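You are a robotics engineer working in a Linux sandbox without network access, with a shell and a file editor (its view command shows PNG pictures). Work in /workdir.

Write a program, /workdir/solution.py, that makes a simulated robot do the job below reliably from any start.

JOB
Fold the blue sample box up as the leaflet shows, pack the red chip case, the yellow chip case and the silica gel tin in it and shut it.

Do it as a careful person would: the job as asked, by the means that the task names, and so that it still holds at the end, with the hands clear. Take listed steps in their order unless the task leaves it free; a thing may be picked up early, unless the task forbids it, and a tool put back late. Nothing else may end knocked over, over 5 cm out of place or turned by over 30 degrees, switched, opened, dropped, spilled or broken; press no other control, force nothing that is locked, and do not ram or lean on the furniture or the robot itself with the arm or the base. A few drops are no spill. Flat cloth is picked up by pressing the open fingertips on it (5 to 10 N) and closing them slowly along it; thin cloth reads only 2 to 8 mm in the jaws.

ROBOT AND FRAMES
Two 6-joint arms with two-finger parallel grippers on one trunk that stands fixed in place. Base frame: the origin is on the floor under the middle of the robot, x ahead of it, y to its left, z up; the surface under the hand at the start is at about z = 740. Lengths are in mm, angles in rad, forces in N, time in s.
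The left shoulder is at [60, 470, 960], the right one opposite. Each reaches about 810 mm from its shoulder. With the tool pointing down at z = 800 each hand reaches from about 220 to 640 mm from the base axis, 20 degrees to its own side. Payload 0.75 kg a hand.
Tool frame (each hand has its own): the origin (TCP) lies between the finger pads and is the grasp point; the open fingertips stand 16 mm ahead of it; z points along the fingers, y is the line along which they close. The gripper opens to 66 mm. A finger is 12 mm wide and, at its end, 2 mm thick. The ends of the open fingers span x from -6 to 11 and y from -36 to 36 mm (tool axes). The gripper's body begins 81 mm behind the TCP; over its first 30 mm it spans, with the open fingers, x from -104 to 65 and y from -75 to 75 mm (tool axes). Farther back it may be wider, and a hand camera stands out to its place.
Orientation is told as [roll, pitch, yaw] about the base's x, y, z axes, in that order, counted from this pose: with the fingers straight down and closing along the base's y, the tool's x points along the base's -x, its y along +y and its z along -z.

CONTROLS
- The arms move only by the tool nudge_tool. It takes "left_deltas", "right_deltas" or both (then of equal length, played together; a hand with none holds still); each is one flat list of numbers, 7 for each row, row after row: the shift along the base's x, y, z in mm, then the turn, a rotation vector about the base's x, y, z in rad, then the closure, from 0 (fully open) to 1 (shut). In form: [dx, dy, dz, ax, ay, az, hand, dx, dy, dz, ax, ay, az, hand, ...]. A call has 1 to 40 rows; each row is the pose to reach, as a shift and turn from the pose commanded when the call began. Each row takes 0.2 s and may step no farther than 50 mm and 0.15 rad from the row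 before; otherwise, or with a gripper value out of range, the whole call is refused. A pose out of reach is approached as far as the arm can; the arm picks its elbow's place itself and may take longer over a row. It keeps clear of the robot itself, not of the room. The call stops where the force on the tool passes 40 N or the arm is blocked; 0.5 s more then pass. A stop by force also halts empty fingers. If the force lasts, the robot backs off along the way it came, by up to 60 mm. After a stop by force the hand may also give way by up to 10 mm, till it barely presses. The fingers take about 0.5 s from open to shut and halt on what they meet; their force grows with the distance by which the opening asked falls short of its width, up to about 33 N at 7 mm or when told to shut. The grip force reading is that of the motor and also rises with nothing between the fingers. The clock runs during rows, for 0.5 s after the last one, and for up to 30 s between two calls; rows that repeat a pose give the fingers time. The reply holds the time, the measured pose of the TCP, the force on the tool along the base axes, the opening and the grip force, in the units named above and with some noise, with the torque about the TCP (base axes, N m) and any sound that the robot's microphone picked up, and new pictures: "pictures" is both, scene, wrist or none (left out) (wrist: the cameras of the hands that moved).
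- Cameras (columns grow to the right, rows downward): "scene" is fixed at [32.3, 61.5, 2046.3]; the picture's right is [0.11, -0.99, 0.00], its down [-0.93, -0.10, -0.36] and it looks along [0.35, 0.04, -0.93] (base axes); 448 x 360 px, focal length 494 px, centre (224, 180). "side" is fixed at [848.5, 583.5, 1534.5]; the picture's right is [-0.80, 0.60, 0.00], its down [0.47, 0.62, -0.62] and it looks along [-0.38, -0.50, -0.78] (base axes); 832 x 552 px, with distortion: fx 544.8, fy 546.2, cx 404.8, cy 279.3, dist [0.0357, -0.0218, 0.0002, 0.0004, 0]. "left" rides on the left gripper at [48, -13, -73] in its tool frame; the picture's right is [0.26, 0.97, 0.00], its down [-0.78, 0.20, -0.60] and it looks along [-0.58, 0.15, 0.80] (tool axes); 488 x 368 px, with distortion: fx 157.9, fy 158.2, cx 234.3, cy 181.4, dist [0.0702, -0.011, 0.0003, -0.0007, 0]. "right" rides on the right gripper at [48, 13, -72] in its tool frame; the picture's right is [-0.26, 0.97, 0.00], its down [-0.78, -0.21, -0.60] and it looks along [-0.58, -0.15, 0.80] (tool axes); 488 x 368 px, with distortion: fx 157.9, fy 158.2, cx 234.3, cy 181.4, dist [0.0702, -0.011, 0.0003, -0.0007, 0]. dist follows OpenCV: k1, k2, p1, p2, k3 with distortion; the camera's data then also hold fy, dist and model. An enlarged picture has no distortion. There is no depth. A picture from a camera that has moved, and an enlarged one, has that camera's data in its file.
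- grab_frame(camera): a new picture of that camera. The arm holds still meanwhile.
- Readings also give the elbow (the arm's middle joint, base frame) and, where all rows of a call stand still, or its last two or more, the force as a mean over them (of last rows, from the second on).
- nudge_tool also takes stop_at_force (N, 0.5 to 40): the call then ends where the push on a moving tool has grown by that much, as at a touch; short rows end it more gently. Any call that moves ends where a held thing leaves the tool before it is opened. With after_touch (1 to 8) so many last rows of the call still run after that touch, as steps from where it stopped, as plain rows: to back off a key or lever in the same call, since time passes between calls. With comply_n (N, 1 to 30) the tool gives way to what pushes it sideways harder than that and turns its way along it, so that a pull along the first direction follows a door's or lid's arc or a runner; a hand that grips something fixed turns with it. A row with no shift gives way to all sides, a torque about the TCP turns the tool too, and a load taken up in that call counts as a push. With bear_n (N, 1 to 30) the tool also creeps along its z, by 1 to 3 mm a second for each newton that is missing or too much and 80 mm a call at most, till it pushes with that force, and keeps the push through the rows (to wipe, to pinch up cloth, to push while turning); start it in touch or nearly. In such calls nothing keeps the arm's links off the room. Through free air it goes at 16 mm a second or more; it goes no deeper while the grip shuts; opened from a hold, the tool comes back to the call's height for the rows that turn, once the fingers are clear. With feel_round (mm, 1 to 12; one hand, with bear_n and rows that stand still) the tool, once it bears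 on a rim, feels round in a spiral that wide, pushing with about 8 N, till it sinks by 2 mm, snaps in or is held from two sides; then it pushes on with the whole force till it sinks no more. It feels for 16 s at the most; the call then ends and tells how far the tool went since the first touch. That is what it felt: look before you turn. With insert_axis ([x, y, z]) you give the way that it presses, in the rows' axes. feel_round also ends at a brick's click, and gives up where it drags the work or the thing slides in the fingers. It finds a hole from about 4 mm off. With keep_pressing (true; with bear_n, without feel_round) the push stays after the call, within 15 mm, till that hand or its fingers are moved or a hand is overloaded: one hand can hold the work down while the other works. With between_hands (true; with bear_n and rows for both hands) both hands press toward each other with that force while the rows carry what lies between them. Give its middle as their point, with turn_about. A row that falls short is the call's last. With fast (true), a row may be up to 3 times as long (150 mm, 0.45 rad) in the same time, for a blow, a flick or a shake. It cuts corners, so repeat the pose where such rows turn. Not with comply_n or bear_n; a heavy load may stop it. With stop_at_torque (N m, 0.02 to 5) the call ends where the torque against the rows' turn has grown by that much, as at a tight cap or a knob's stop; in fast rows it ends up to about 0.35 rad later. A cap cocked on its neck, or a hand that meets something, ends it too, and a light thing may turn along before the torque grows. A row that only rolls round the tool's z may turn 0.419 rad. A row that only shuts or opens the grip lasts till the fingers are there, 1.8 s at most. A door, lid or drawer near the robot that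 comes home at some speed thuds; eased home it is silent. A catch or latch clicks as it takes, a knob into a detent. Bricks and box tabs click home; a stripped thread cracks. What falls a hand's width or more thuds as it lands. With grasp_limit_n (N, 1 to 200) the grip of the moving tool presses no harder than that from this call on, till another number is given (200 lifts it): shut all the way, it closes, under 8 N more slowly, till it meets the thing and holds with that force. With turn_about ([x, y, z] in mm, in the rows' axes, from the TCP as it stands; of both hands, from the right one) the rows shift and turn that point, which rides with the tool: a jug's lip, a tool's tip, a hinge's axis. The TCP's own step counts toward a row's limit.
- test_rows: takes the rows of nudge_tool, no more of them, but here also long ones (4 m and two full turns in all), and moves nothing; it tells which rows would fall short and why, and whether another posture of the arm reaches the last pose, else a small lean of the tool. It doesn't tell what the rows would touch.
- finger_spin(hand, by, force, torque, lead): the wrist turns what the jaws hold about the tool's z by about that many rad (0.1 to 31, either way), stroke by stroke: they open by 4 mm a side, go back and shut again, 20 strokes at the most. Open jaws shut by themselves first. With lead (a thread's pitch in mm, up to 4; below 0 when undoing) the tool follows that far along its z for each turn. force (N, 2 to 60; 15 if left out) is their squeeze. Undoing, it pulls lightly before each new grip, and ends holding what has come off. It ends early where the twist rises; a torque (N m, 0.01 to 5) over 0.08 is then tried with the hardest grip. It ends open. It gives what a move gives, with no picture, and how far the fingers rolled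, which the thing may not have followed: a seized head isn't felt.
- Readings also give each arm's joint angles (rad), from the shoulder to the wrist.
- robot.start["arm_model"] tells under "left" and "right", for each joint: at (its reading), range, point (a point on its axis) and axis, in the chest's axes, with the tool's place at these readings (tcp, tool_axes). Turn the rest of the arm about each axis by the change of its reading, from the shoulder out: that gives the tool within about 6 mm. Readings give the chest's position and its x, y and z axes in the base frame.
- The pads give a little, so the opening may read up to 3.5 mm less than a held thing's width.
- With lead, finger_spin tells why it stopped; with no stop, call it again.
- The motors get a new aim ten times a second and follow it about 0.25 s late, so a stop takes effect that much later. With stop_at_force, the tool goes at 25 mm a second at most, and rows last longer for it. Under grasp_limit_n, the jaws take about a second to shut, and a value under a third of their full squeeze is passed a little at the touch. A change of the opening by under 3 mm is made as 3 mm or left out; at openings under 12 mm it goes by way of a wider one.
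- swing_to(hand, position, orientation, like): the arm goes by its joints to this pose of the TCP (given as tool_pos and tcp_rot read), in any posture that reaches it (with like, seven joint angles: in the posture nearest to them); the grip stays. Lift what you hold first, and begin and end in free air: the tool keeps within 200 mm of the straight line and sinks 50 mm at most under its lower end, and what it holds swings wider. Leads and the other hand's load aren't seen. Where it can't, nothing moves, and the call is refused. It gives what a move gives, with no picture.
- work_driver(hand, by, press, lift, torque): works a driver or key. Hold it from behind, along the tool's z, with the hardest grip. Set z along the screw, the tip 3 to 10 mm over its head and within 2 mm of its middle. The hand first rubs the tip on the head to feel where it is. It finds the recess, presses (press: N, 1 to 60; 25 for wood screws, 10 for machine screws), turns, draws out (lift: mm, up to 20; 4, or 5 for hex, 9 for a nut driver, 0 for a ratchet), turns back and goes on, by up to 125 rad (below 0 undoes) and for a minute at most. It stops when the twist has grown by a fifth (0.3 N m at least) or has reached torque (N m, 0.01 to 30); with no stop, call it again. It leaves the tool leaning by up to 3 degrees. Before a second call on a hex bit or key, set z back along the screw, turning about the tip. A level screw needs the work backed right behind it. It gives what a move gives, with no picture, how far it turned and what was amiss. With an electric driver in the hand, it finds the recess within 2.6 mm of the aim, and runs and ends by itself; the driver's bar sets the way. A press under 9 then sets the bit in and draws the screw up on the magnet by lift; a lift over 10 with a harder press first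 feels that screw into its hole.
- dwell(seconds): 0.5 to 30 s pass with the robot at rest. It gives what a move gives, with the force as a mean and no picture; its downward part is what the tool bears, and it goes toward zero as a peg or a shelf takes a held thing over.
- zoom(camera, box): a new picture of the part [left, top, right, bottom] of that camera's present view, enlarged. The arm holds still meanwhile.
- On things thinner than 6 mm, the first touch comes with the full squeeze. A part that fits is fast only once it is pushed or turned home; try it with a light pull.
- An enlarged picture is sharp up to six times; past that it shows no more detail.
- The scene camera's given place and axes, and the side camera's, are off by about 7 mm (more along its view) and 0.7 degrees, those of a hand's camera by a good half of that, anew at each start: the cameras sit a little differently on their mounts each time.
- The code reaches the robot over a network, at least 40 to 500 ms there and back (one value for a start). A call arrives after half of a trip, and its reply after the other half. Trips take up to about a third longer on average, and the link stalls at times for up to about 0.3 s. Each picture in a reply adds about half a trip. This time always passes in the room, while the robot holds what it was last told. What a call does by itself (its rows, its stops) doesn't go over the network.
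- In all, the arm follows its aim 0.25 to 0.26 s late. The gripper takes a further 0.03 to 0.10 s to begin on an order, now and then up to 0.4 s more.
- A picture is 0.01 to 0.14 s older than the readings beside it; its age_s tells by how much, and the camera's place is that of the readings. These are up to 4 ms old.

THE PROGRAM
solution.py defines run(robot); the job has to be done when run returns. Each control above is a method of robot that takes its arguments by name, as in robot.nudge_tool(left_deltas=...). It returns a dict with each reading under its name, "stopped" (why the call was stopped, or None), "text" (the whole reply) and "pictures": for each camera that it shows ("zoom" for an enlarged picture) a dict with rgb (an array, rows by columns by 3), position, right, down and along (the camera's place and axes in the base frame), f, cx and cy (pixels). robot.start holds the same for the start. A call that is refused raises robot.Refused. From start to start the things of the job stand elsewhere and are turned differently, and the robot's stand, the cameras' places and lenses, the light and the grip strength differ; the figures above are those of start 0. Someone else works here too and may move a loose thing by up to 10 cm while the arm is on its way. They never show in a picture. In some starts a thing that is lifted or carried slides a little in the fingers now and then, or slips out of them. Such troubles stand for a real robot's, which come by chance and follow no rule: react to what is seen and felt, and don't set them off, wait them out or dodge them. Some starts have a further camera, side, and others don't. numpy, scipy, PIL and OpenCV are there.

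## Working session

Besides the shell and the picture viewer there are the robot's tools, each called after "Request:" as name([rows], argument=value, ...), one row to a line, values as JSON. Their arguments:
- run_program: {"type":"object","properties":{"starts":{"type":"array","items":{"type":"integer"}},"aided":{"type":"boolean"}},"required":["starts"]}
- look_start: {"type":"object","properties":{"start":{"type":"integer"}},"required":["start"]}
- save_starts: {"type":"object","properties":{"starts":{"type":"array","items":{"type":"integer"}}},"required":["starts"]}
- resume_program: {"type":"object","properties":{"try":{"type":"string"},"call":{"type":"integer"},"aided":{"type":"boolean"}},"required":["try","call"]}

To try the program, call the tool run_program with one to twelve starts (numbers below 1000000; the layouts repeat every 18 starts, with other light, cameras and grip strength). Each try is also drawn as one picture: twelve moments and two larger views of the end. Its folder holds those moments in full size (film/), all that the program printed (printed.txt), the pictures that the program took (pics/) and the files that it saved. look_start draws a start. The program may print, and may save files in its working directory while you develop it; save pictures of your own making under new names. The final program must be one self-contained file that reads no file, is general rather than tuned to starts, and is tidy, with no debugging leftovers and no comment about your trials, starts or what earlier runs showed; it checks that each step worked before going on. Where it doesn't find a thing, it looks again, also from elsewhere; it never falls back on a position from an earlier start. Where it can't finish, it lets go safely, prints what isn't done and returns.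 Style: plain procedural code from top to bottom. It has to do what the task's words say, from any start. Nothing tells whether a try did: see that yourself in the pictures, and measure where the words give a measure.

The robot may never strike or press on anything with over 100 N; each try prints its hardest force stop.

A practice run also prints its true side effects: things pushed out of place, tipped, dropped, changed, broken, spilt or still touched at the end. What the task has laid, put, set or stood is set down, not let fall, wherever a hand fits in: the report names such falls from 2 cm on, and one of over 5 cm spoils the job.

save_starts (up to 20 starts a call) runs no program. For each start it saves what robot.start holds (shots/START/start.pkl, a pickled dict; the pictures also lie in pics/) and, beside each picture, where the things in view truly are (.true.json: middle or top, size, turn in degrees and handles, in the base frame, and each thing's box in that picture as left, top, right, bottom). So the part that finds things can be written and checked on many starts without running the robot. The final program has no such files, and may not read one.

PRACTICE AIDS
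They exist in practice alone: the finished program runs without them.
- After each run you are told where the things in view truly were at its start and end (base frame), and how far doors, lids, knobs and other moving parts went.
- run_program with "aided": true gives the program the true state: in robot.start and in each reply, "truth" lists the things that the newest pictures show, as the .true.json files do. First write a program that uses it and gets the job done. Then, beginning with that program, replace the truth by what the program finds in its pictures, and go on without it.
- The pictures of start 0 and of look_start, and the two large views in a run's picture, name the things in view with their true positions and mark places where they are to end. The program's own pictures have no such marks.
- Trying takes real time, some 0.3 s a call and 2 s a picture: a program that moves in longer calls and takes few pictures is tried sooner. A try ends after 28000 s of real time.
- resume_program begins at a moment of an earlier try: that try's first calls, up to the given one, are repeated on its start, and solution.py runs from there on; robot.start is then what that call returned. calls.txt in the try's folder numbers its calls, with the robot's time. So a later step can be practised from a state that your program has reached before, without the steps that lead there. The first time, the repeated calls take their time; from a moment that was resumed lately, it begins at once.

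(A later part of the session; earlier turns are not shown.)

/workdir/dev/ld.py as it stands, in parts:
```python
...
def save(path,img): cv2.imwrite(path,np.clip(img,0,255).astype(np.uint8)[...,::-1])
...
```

Request:
run_program(starts=[83,75,30,42,27])

```text
start 83: the program ran to its end; ended at 1100 s after 269 calls; force stops 0; side effects: none; picture: runs/078_start83/film.png
truly, at the start (base frame, mm): blue sample box middle [468.0, 283.0, 741.0], turned 22.0 degrees; red chip case middle [372.0, -82.0, 749.0], turned -97.0 degrees; blue sample box inside top [468.0, 284.0, 743.0], turned 22.0 degrees; yellow chip case middle [503.0, 21.0, 749.0], turned -103.0 degrees; silica gel tin middle [261.0, 147.0, 748.0], turned 49.0 degrees; blue sample box left front ear middle [411.0, 139.0, 741.0], turned to -0.0 degrees (shut 90.0, open 0.0); blue sample box inner wall middle [531.0, 125.0, 741.0], turned to -0.0 degrees (shut 90.0, open 0.0); blue sample box lid middle [387.0, 486.0, 741.0], turned to 0.0 degrees (shut 90.0, open 0.0); blue sample box wall top middle [521.0, 152.0, 741.0], turned to -0.0 degrees (shut 90.0, open 0.0); blue sample box back wall middle [426.0, 387.0, 741.0], turned to -0.0 degrees (shut 90.0, open 0.0); blue sample box front wall middle [510.0, 179.0, 741.0], turned to -0.0 degrees (shut 90.0, open 0.0); blue sample box left lid wing middle [296.0, 453.0, 741.0], turned to 0.0 degrees (shut 90.0, open 0.0); blue sample box right lid wing middle [475.0, 525.0, 741.0], turned to 0.0 degrees (shut 90.0, open 0.0); blue sample box left back ear middle [327.0, 347.0, 741.0], turned to 0.0 degrees (shut 90.0, open 0.0); blue sample box left side middle [369.0, 243.0, 741.0], turned to -0.0 degrees (shut 90.0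, open 0.0); blue sample box right back ear middle [526.0, 426.0, 741.0], turned to 0.0 degrees (shut 90.0, open 0.0)
truly, at the end (base frame, mm): blue sample box middle [391.0, -24.0, 741.0], turned -14.0 degrees; red chip case middle [352.0, -30.0, 752.0], turned -14.0 degrees; blue sample box inside top [392.0, -23.0, 743.0], turned -14.0 degrees; yellow chip case middle [431.0, -47.0, 752.0], turned -104.0 degrees; silica gel tin middle [406.0, 22.0, 751.0], turned 94.0 degrees; blue sample box wall top middle [371.0, -105.0, 793.0], turned to 80.4 degrees (shut 90.0, open 0.0); blue sample box front wall middle [370.0, -109.0, 767.0], turned to 89.5 degrees (shut 90.0, open 0.0); blue sample box left front ear middle [320.0, -93.0, 767.0], turned to 89.6 degrees (shut 90.0, open 0.0); blue sample box inner wall middle [372.0, -102.0, 768.0], turned to 98.7 degrees (shut 90.0, open 0.0); blue sample box right front ear middle [422.0, -118.0, 767.0], turned to 89.6 degrees (shut 90.0, open 0.0); blue sample box lid flap middle [373.0, -97.0, 765.0], turned to 85.1 degrees (shut 90.0, open 0.0); blue sample box left back ear middle [360.0, 69.0, 767.0], turned to 89.5 degrees (shut 90.0, open 0.0); blue sample box back wall middle [412.0, 61.0, 767.0], turned to 87.7 degrees (shut 90.0, open 0.0); blue sample box lid middle [393.0, -18.0, 789.0], turned to 94.6 degrees (shut 90.0, open 0.0); blue sample box left side middle [312.0, -5.0, 767.0], turned to 89.7 degrees (shut 90.0, open 0.0); blue sample box left lid wing middle [317.0, -2.0, 769.0], turned to 89.9 degrees (shut 90.0, open 0.0)
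truly, parts that move: blue sample box left front ear turns from 90 (shut) to 0 (open) degrees: -0 at the start, -24.3 to 158.6 on the way, 89.6 at the end; blue sample box inner wall turns from 90 (shut) to 0 (open) degrees: -0 at the start, -0 to 107 on the way, 98.7 at the end; blue sample box lid turns from 90 (shut) to 0 (open) degrees: 0 at the start, -2.1 to 94.7 on the way, 94.6 at the end; blue sample box wall top turns from 90 (shut) to 0 (open) degrees: -0 at the start, -0 to 97 on the way, 80.4 at the end; blue sample box back wall turns from 90 (shut) to 0 (open) degrees: -0 at the start, -2.1 to 90.5 on the way, 87.7 at the end; blue sample box front wall turns from 90 (shut) to 0 (open) degrees: -0 at the start, -0 to 91 on the way, 89.5 at the end; blue sample box left lid wing turns from 90 (shut) to 0 (open) degrees: 0 at the start, 0 to 168.4 on the way, 89.9 at the end; blue sample box right lid wing turns from 90 (shut) to 0 (open) degrees: 0 at the start, 0 to 172 on the way, 91.5 at the end
Trying to crease the sides: stopped in row 11 (right hand): the held thing left the tool; the commanded pose is now the measured one.
The box is folded, packed and shut.

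start 75: the program ran to its end; ended at 984 s after 247 calls; force stops 0; side effects: none; picture: runs/078_start75/film.png
truly, at the start (base frame, mm): blue sample box middle [362.0, 31.0, 741.0], turned -146.0 degrees; red chip case middle [647.0, -313.0, 749.0], turned -55.0 degrees; blue sample box inside top [363.0, 29.0, 743.0], turned -146.0 degrees; yellow chip case middle [473.0, -381.0, 749.0], turned 63.0 degrees; silica gel tin middle [459.0, 306.0, 748.0], turned -4.0 degrees; blue sample box front wall middle [299.0, 124.0, 741.0], turned to -0.0 degrees (shut 90.0, open 0.0); blue sample box wall top middle [283.0, 148.0, 741.0], turned to -0.0 degrees (shut 90.0, open 0.0); blue sample box left side middle [450.0, 91.0, 741.0], turned to -0.0 degrees (shut 90.0, open 0.0); blue sample box left front ear middle [387.0, 184.0, 741.0], turned to -0.0 degrees (shut 90.0, open 0.0); blue sample box inner wall middle [267.0, 171.0, 741.0], turned to -0.0 degrees (shut 90.0, open 0.0); blue sample box right side middle [273.0, -29.0, 741.0], turned to -0.0 degrees (shut 90.0, open 0.0); blue sample box right lid wing middle [406.0, -208.0, 741.0], turned to 0.0 degrees (shut 90.0, open 0.0); blue sample box right front ear middle [210.0, 64.0, 741.0], turned to -0.0 degrees (shut 90.0, open 0.0); blue sample box right back ear middle [336.0, -122.0, 741.0], turned to 0.0 degrees (shut 90.0, open 0.0); blue sample box back wall middle [425.0, -62.0, 741.0], turned to -0.0 degrees (shut 90.0, open 0.0); blue sample box lid middle [485.0, -151.0, 741.0], turned to 0.0 degrees (shut 90.0, open 0.0)
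truly, at the end (base frame, mm): blue sample box middle [385.0, 18.0, 741.0], turned -165.0 degrees; red chip case middle [420.0, 43.0, 752.0], turned -76.0 degrees; blue sample box inside top [385.0, 16.0, 743.0], turned -165.0 degrees; yellow chip case middle [363.0, 27.0, 752.0], turned 104.0 degrees; blue sample box wall top middle [363.0, 99.0, 793.0], turned to 80.1 degrees (shut 90.0, open 0.0); blue sample box front wall middle [363.0, 102.0, 767.0], turned to 89.5 degrees (shut 90.0, open 0.0); blue sample box right front ear middle [313.0, 85.0, 767.0], turned to 89.6 degrees (shut 90.0, open 0.0); blue sample box inner wall middle [364.0, 95.0, 768.0], turned to 98.9 degrees (shut 90.0, open 0.0); blue sample box lid flap middle [366.0, 91.0, 767.0], turned to 86.0 degrees (shut 90.0, open 0.0); blue sample box left front ear middle [414.0, 112.0, 767.0], turned to 89.6 degrees (shut 90.0, open 0.0); blue sample box right back ear middle [355.0, -76.0, 767.0], turned to 89.5 degrees (shut 90.0, open 0.0); blue sample box back wall middle [407.0, -67.0, 767.0], turned to 87.6 degrees (shut 90.0, open 0.0); blue sample box lid middle [387.0, 11.0, 790.0], turned to 93.8 degrees (shut 90.0, open 0.0); blue sample box right side middle [306.0, -3.0, 767.0], turned to 90.0 degrees (shut 90.0, open 0.0); blue sample box right lid wing middle [312.0, -5.0, 771.0], turned to 91.8 degrees (shut 90.0, open 0.0); blue sample box left back ear middle [457.0, -49.0, 767.0], turned to 89.5 degrees (shut 90.0, open 0.0)
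truly, parts that move: blue sample box front wall turns from 90 (shut) to 0 (open) degrees: -0 at the start, -0 to 90.5 on the way, 89.5 at the end; blue sample box wall top turns from 90 (shut) to 0 (open) degrees: -0 at the start, -0 to 96.8 on the way, 80.1 at the end; blue sample box left side turns from 90 (shut) to 0 (open) degrees: -0 at the start, -0 to 148 on the way, 88.7 at the end; blue sample box left front ear turns from 90 (shut) to 0 (open) degrees: -0 at the start, -32.8 to 153.4 on the way, 89.6 at the end; blue sample box inner wall turns from 90 (shut) to 0 (open) degrees: -0 at the start, -0 to 109.9 on the way, 98.9 at the end; blue sample box right side turns from 90 (shut) to 0 (open) degrees: -0 at the start, -8.9 to 151.8 on the way, 90 at the end; blue sample box right lid wing turns from 90 (shut) to 0 (open) degrees: 0 at the start, 0 to 172 on the way, 91.8 at the end; blue sample box right front ear turns from 90 (shut) to 0 (open) degrees: -0 at the start, -48.7 to 162.2 on the way, 89.6 at the end
Trying to crease the sides: stopped in row 6 (left hand): the held thing left the tool; the commanded pose is now the measured one.
The box is folded, packed and shut.

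start 30: the program ran to its end; ended at 1146 s after 269 calls; force stops 0; side effects: none; picture: runs/078_start30/film.png
truly, at the start (base frame, mm): blue sample box middle [447.0, 26.0, 741.0], turned -157.0 degrees; red chip case middle [344.0, -325.0, 749.0], turned -38.0 degrees; blue sample box inside top [448.0, 25.0, 743.0], turned -157.0 degrees; yellow chip case middle [541.0, -370.0, 749.0], turned -171.0 degrees; silica gel tin middle [322.0, 280.0, 748.0], turned -39.0 degrees; blue sample box right lid wing middle [445.0, -216.0, 741.0], turned to 0.0 degrees (shut 90.0, open 0.0); blue sample box lid flap middle [573.0, -270.0, 741.0], turned to 0.0 degrees (shut 90.0, open 0.0); blue sample box lid middle [533.0, -175.0, 741.0], turned to 0.0 degrees (shut 90.0, open 0.0); blue sample box right back ear middle [392.0, -118.0, 741.0], turned to 0.0 degrees (shut 90.0, open 0.0); blue sample box right front ear middle [305.0, 88.0, 741.0], turned to -0.0 degrees (shut 90.0, open 0.0); blue sample box right side middle [349.0, -15.0, 741.0], turned to -0.0 degrees (shut 90.0, open 0.0); blue sample box back wall middle [491.0, -77.0, 741.0], turned to -0.0 degrees (shut 90.0, open 0.0); blue sample box front wall middle [403.0, 130.0, 741.0], turned to -0.0 degrees (shut 90.0, open 0.0); blue sample box wall top middle [392.0, 156.0, 741.0], turned to -0.0 degrees (shut 90.0, open 0.0); blue sample box left lid wing middle [623.0, -141.0, 741.0], turned to 0.0 degrees (shut 90.0, open 0.0); blue sample box inner wall middle [381.0, 183.0, 741.0], turned to -0.0 degrees (shut 90.0, open 0.0)
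truly, at the end (base frame, mm): blue sample box middle [401.0, 18.0, 741.0], turned -165.0 degrees; red chip case middle [436.0, 43.0, 752.0], turned -75.0 degrees; blue sample box inside top [401.0, 16.0, 743.0], turned -165.0 degrees; yellow chip case middle [367.0, 23.0, 752.0], turned -165.0 degrees; silica gel tin middle [417.0, -25.0, 751.0], turned 38.0 degrees; blue sample box wall top middle [379.0, 98.0, 793.0], turned to 80.8 degrees (shut 90.0, open 0.0); blue sample box front wall middle [378.0, 102.0, 767.0], turned to 89.5 degrees (shut 90.0, open 0.0); blue sample box right front ear middle [329.0, 85.0, 767.0], turned to 89.6 degrees (shut 90.0, open 0.0); blue sample box inner wall middle [380.0, 95.0, 768.0], turned to 98.3 degrees (shut 90.0, open 0.0); blue sample box left front ear middle [429.0, 112.0, 767.0], turned to 89.6 degrees (shut 90.0, open 0.0); blue sample box lid flap middle [381.0, 90.0, 765.0], turned to 85.2 degrees (shut 90.0, open 0.0); blue sample box right back ear middle [372.0, -77.0, 767.0], turned to 89.5 degrees (shut 90.0, open 0.0); blue sample box back wall middle [424.0, -67.0, 767.0], turned to 87.7 degrees (shut 90.0, open 0.0); blue sample box lid middle [403.0, 11.0, 789.0], turned to 94.6 degrees (shut 90.0, open 0.0); blue sample box right lid wing middle [329.0, -7.0, 769.0], turned to 92.2 degrees (shut 90.0, open 0.0); blue sample box right side middle [322.0, -4.0, 767.0], turned to 89.8 degrees (shut 90.0, open 0.0)
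truly, parts that move: blue sample box right lid wing turns from 90 (shut) to 0 (open) degrees: 0 at the start, 0 to 172 on the way, 92.2 at the end; blue sample box lid flap turns from 90 (shut) to 0 (open) degrees: 0 at the start, 0 to 136.9 on the way, 85.2 at the end; blue sample box lid turns from 90 (shut) to 0 (open) degrees: 0 at the start, -1.7 to 94.7 on the way, 94.6 at the end; blue sample box right back ear turns from 90 (shut) to 0 (open) degrees: 0 at the start, -38.4 to 154.7 on the way, 89.5 at the end; blue sample box right front ear turns from 90 (shut) to 0 (open) degrees: -0 at the start, -38.5 to 157.1 on the way, 89.6 at the end; blue sample box right side turns from 90 (shut) to 0 (open) degrees: -0 at the start, -6.8 to 149.5 on the way, 89.8 at the end; blue sample box back wall turns from 90 (shut) to 0 (open) degrees: -0 at the start, -2.1 to 90.5 on the way, 87.7 at the end; blue sample box front wall turns from 90 (shut) to 0 (open) degrees: -0 at the start, -0 to 90.5 on the way, 89.5 at the end
Trying to roll the front wall over: the inner wall does not go in.
Trying to pack the silica gel tin: the silica gel tin is not between the pads.
The box is folded, packed and shut.

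start 42: the program ran to its end; ended at 972 s after 227 calls; force stops 0; side effects: none; picture: runs/078_start42/film.png
truly, at the start (base frame, mm): blue sample box middle [426.0, 66.0, 741.0], turned 24.0 degrees; red chip case middle [435.0, -211.0, 749.0], turned -78.0 degrees; blue sample box inside top [426.0, 67.0, 743.0], turned 24.0 degrees; yellow chip case middle [642.0, -210.0, 749.0], turned 94.0 degrees; silica gel tin middle [541.0, 436.0, 748.0], turned -28.0 degrees; blue sample box left back ear middle [283.0, 124.0, 741.0], turned to 0.0 degrees (shut 90.0, open 0.0); blue sample box back wall middle [380.0, 168.0, 741.0], turned to -0.0 degrees (shut 90.0, open 0.0); blue sample box left front ear middle [375.0, -81.0, 741.0], turned to -0.0 degrees (shut 90.0, open 0.0); blue sample box left lid wing middle [247.0, 229.0, 741.0], turned to 0.0 degrees (shut 90.0, open 0.0); blue sample box lid middle [336.0, 266.0, 741.0], turned to 0.0 degrees (shut 90.0, open 0.0); blue sample box left side middle [329.0, 22.0, 741.0], turned to -0.0 degrees (shut 90.0, open 0.0); blue sample box right back ear middle [478.0, 212.0, 741.0], turned to 0.0 degrees (shut 90.0, open 0.0); blue sample box wall top middle [484.0, -63.0, 741.0], turned to -0.0 degrees (shut 90.0, open 0.0); blue sample box front wall middle [472.0, -37.0, 741.0], turned to -0.0 degrees (shut 90.0, open 0.0); blue sample box inner wall middle [496.0, -89.0, 741.0], turned to -0.0 degrees (shut 90.0, open 0.0); blue sample box right lid wing middle [423.0, 309.0, 741.0], turned to 0.0 degrees (shut 90.0, open 0.0)
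truly, at the end (base frame, mm): blue sample box middle [383.0, -27.0, 741.0], turned -14.0 degrees; red chip case middle [346.0, -33.0, 752.0], turned 75.0 degrees; blue sample box inside top [383.0, -25.0, 743.0], turned -14.0 degrees; yellow chip case middle [411.0, -49.0, 752.0], turned -104.0 degrees; silica gel tin middle [395.0, 18.0, 751.0], turned 48.0 degrees; blue sample box wall top middle [362.0, -108.0, 793.0], turned to 81.0 degrees (shut 90.0, open 0.0); blue sample box front wall middle [361.0, -111.0, 767.0], turned to 89.5 degrees (shut 90.0, open 0.0); blue sample box left front ear middle [312.0, -95.0, 767.0], turned to 89.6 degrees (shut 90.0, open 0.0); blue sample box inner wall middle [363.0, -104.0, 768.0], turned to 98.0 degrees (shut 90.0, open 0.0); blue sample box lid flap middle [364.0, -100.0, 768.0], turned to 86.1 degrees (shut 90.0, open 0.0); blue sample box right front ear middle [413.0, -121.0, 767.0], turned to 89.6 degrees (shut 90.0, open 0.0); blue sample box left back ear middle [352.0, 67.0, 767.0], turned to 89.5 degrees (shut 90.0, open 0.0); blue sample box back wall middle [405.0, 58.0, 767.0], turned to 87.6 degrees (shut 90.0, open 0.0); blue sample box lid middle [385.0, -20.0, 791.0], turned to 93.7 degrees (shut 90.0, open 0.0); blue sample box left side middle [304.0, -7.0, 767.0], turned to 89.8 degrees (shut 90.0, open 0.0); blue sample box left lid wing middle [310.0, -4.0, 771.0], turned to 92.4 degrees (shut 90.0, open 0.0)
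truly, parts that move: blue sample box left back ear turns from 90 (shut) to 0 (open) degrees: 0 at the start, -28.6 to 160.8 on the way, 89.5 at the end; blue sample box back wall turns from 90 (shut) to 0 (open) degrees: -0 at the start, -2.2 to 90.5 on the way, 87.6 at the end; blue sample box left front ear turns from 90 (shut) to 0 (open) degrees: -0 at the start, -28.7 to 153.8 on the way, 89.6 at the end; blue sample box left lid wing turns from 90 (shut) to 0 (open) degrees: 0 at the start, 0 to 172 on the way, 92.4 at the end; blue sample box lid turns from 90 (shut) to 0 (open) degrees: 0 at the start, -1.5 to 94.7 on the way, 93.7 at the end; blue sample box left side turns from 90 (shut) to 0 (open) degrees: -0 at the start, -10.5 to 147 on the way, 89.8 at the end; blue sample box right back ear turns from 90 (shut) to 0 (open) degrees: 0 at the start, -55.8 to 156.9 on the way, 89.5 at the end; blue sample box wall top turns from 90 (shut) to 0 (open) degrees: -0 at the start, -0 to 94.9 on the way, 81 at the end
The box is folded, packed and shut.

start 27: the program ran to its end; ended at 901 s after 215 calls; force stops 0; side effects: none; picture: runs/078_start27/film.png
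truly, at the start (base frame, mm): blue sample box middle [433.0, 42.0, 741.0], turned 3.0 degrees; red chip case middle [372.0, -291.0, 749.0], turned 107.0 degrees; blue sample box inside top [433.0, 44.0, 743.0], turned 3.0 degrees; yellow chip case middle [635.0, -338.0, 749.0], turned 100.0 degrees; silica gel tin middle [362.0, 509.0, 748.0], turned -148.0 degrees; blue sample box left back ear middle [319.0, 147.0, 741.0], turned to 0.0 degrees (shut 90.0, open 0.0); blue sample box left side middle [326.0, 36.0, 741.0], turned to -0.0 degrees (shut 90.0, open 0.0); blue sample box back wall middle [426.0, 154.0, 741.0], turned to -0.0 degrees (shut 90.0, open 0.0); blue sample box left lid wing middle [323.0, 259.0, 741.0], turned to 0.0 degrees (shut 90.0, open 0.0); blue sample box lid middle [420.0, 261.0, 741.0], turned to 0.0 degrees (shut 90.0, open 0.0); blue sample box left front ear middle [332.0, -76.0, 741.0], turned to -0.0 degrees (shut 90.0, open 0.0); blue sample box right back ear middle [533.0, 160.0, 741.0], turned to 0.0 degrees (shut 90.0, open 0.0); blue sample box inner wall middle [443.0, -127.0, 741.0], turned to -0.0 degrees (shut 90.0, open 0.0); blue sample box wall top middle [441.0, -99.0, 741.0], turned to -0.0 degrees (shut 90.0, open 0.0); blue sample box front wall middle [439.0, -70.0, 741.0], turned to -0.0 degrees (shut 90.0, open 0.0); blue sample box right side middle [540.0, 48.0, 741.0], turned to -0.0 degrees (shut 90.0, open 0.0)
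truly, at the end (base frame, mm): blue sample box middle [386.0, -28.0, 741.0], turned -15.0 degrees; red chip case middle [421.0, -54.0, 752.0], turned -106.0 degrees; blue sample box inside top [387.0, -26.0, 743.0], turned -15.0 degrees; yellow chip case middle [358.0, -35.0, 752.0], turned -104.0 degrees; silica gel tin middle [397.0, 19.0, 751.0], turned -42.0 degrees; blue sample box wall top middle [364.0, -109.0, 793.0], turned to 80.9 degrees (shut 90.0, open 0.0); blue sample box front wall middle [363.0, -112.0, 767.0], turned to 89.5 degrees (shut 90.0, open 0.0); blue sample box left front ear middle [314.0, -95.0, 767.0], turned to 89.6 degrees (shut 90.0, open 0.0); blue sample box inner wall middle [365.0, -105.0, 768.0], turned to 98.2 degrees (shut 90.0, open 0.0); blue sample box right front ear middle [415.0, -122.0, 767.0], turned to 89.6 degrees (shut 90.0, open 0.0); blue sample box lid flap middle [367.0, -101.0, 767.0], turned to 85.7 degrees (shut 90.0, open 0.0); blue sample box left back ear middle [357.0, 66.0, 767.0], turned to 89.5 degrees (shut 90.0, open 0.0); blue sample box back wall middle [409.0, 57.0, 767.0], turned to 87.6 degrees (shut 90.0, open 0.0); blue sample box lid middle [388.0, -21.0, 790.0], turned to 94.0 degrees (shut 90.0, open 0.0); blue sample box left side middle [308.0, -7.0, 767.0], turned to 89.7 degrees (shut 90.0, open 0.0); blue sample box left lid wing middle [313.0, -4.0, 770.0], turned to 90.8 degrees (shut 90.0, open 0.0)
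truly, parts that move: blue sample box left back ear turns from 90 (shut) to 0 (open) degrees: 0 at the start, -24.9 to 155.6 on the way, 89.5 at the end; blue sample box left side turns from 90 (shut) to 0 (open) degrees: -0 at the start, -9.8 to 145.2 on the way, 89.7 at the end; blue sample box back wall turns from 90 (shut) to 0 (open) degrees: -0 at the start, -2.1 to 90.5 on the way, 87.6 at the end; blue sample box left lid wing turns from 90 (shut) to 0 (open) degrees: 0 at the start, 0 to 171.7 on the way, 90.8 at the end; blue sample box lid turns from 90 (shut) to 0 (open) degrees: 0 at the start, -1.4 to 94.7 on the way, 94 at the end; blue sample box left front ear turns from 90 (shut) to 0 (open) degrees: -0 at the start, -24.9 to 159.9 on the way, 89.6 at the end; blue sample box right back ear turns from 90 (shut) to 0 (open) degrees: 0 at the start, -28.2 to 163.3 on the way, 89.5 at the end; blue sample box inner wall turns from 90 (shut) to 0 (open) degrees: -0 at the start, -0 to 107.8 on the way, 98.2 at the end
The box is folded, packed and shut.
```

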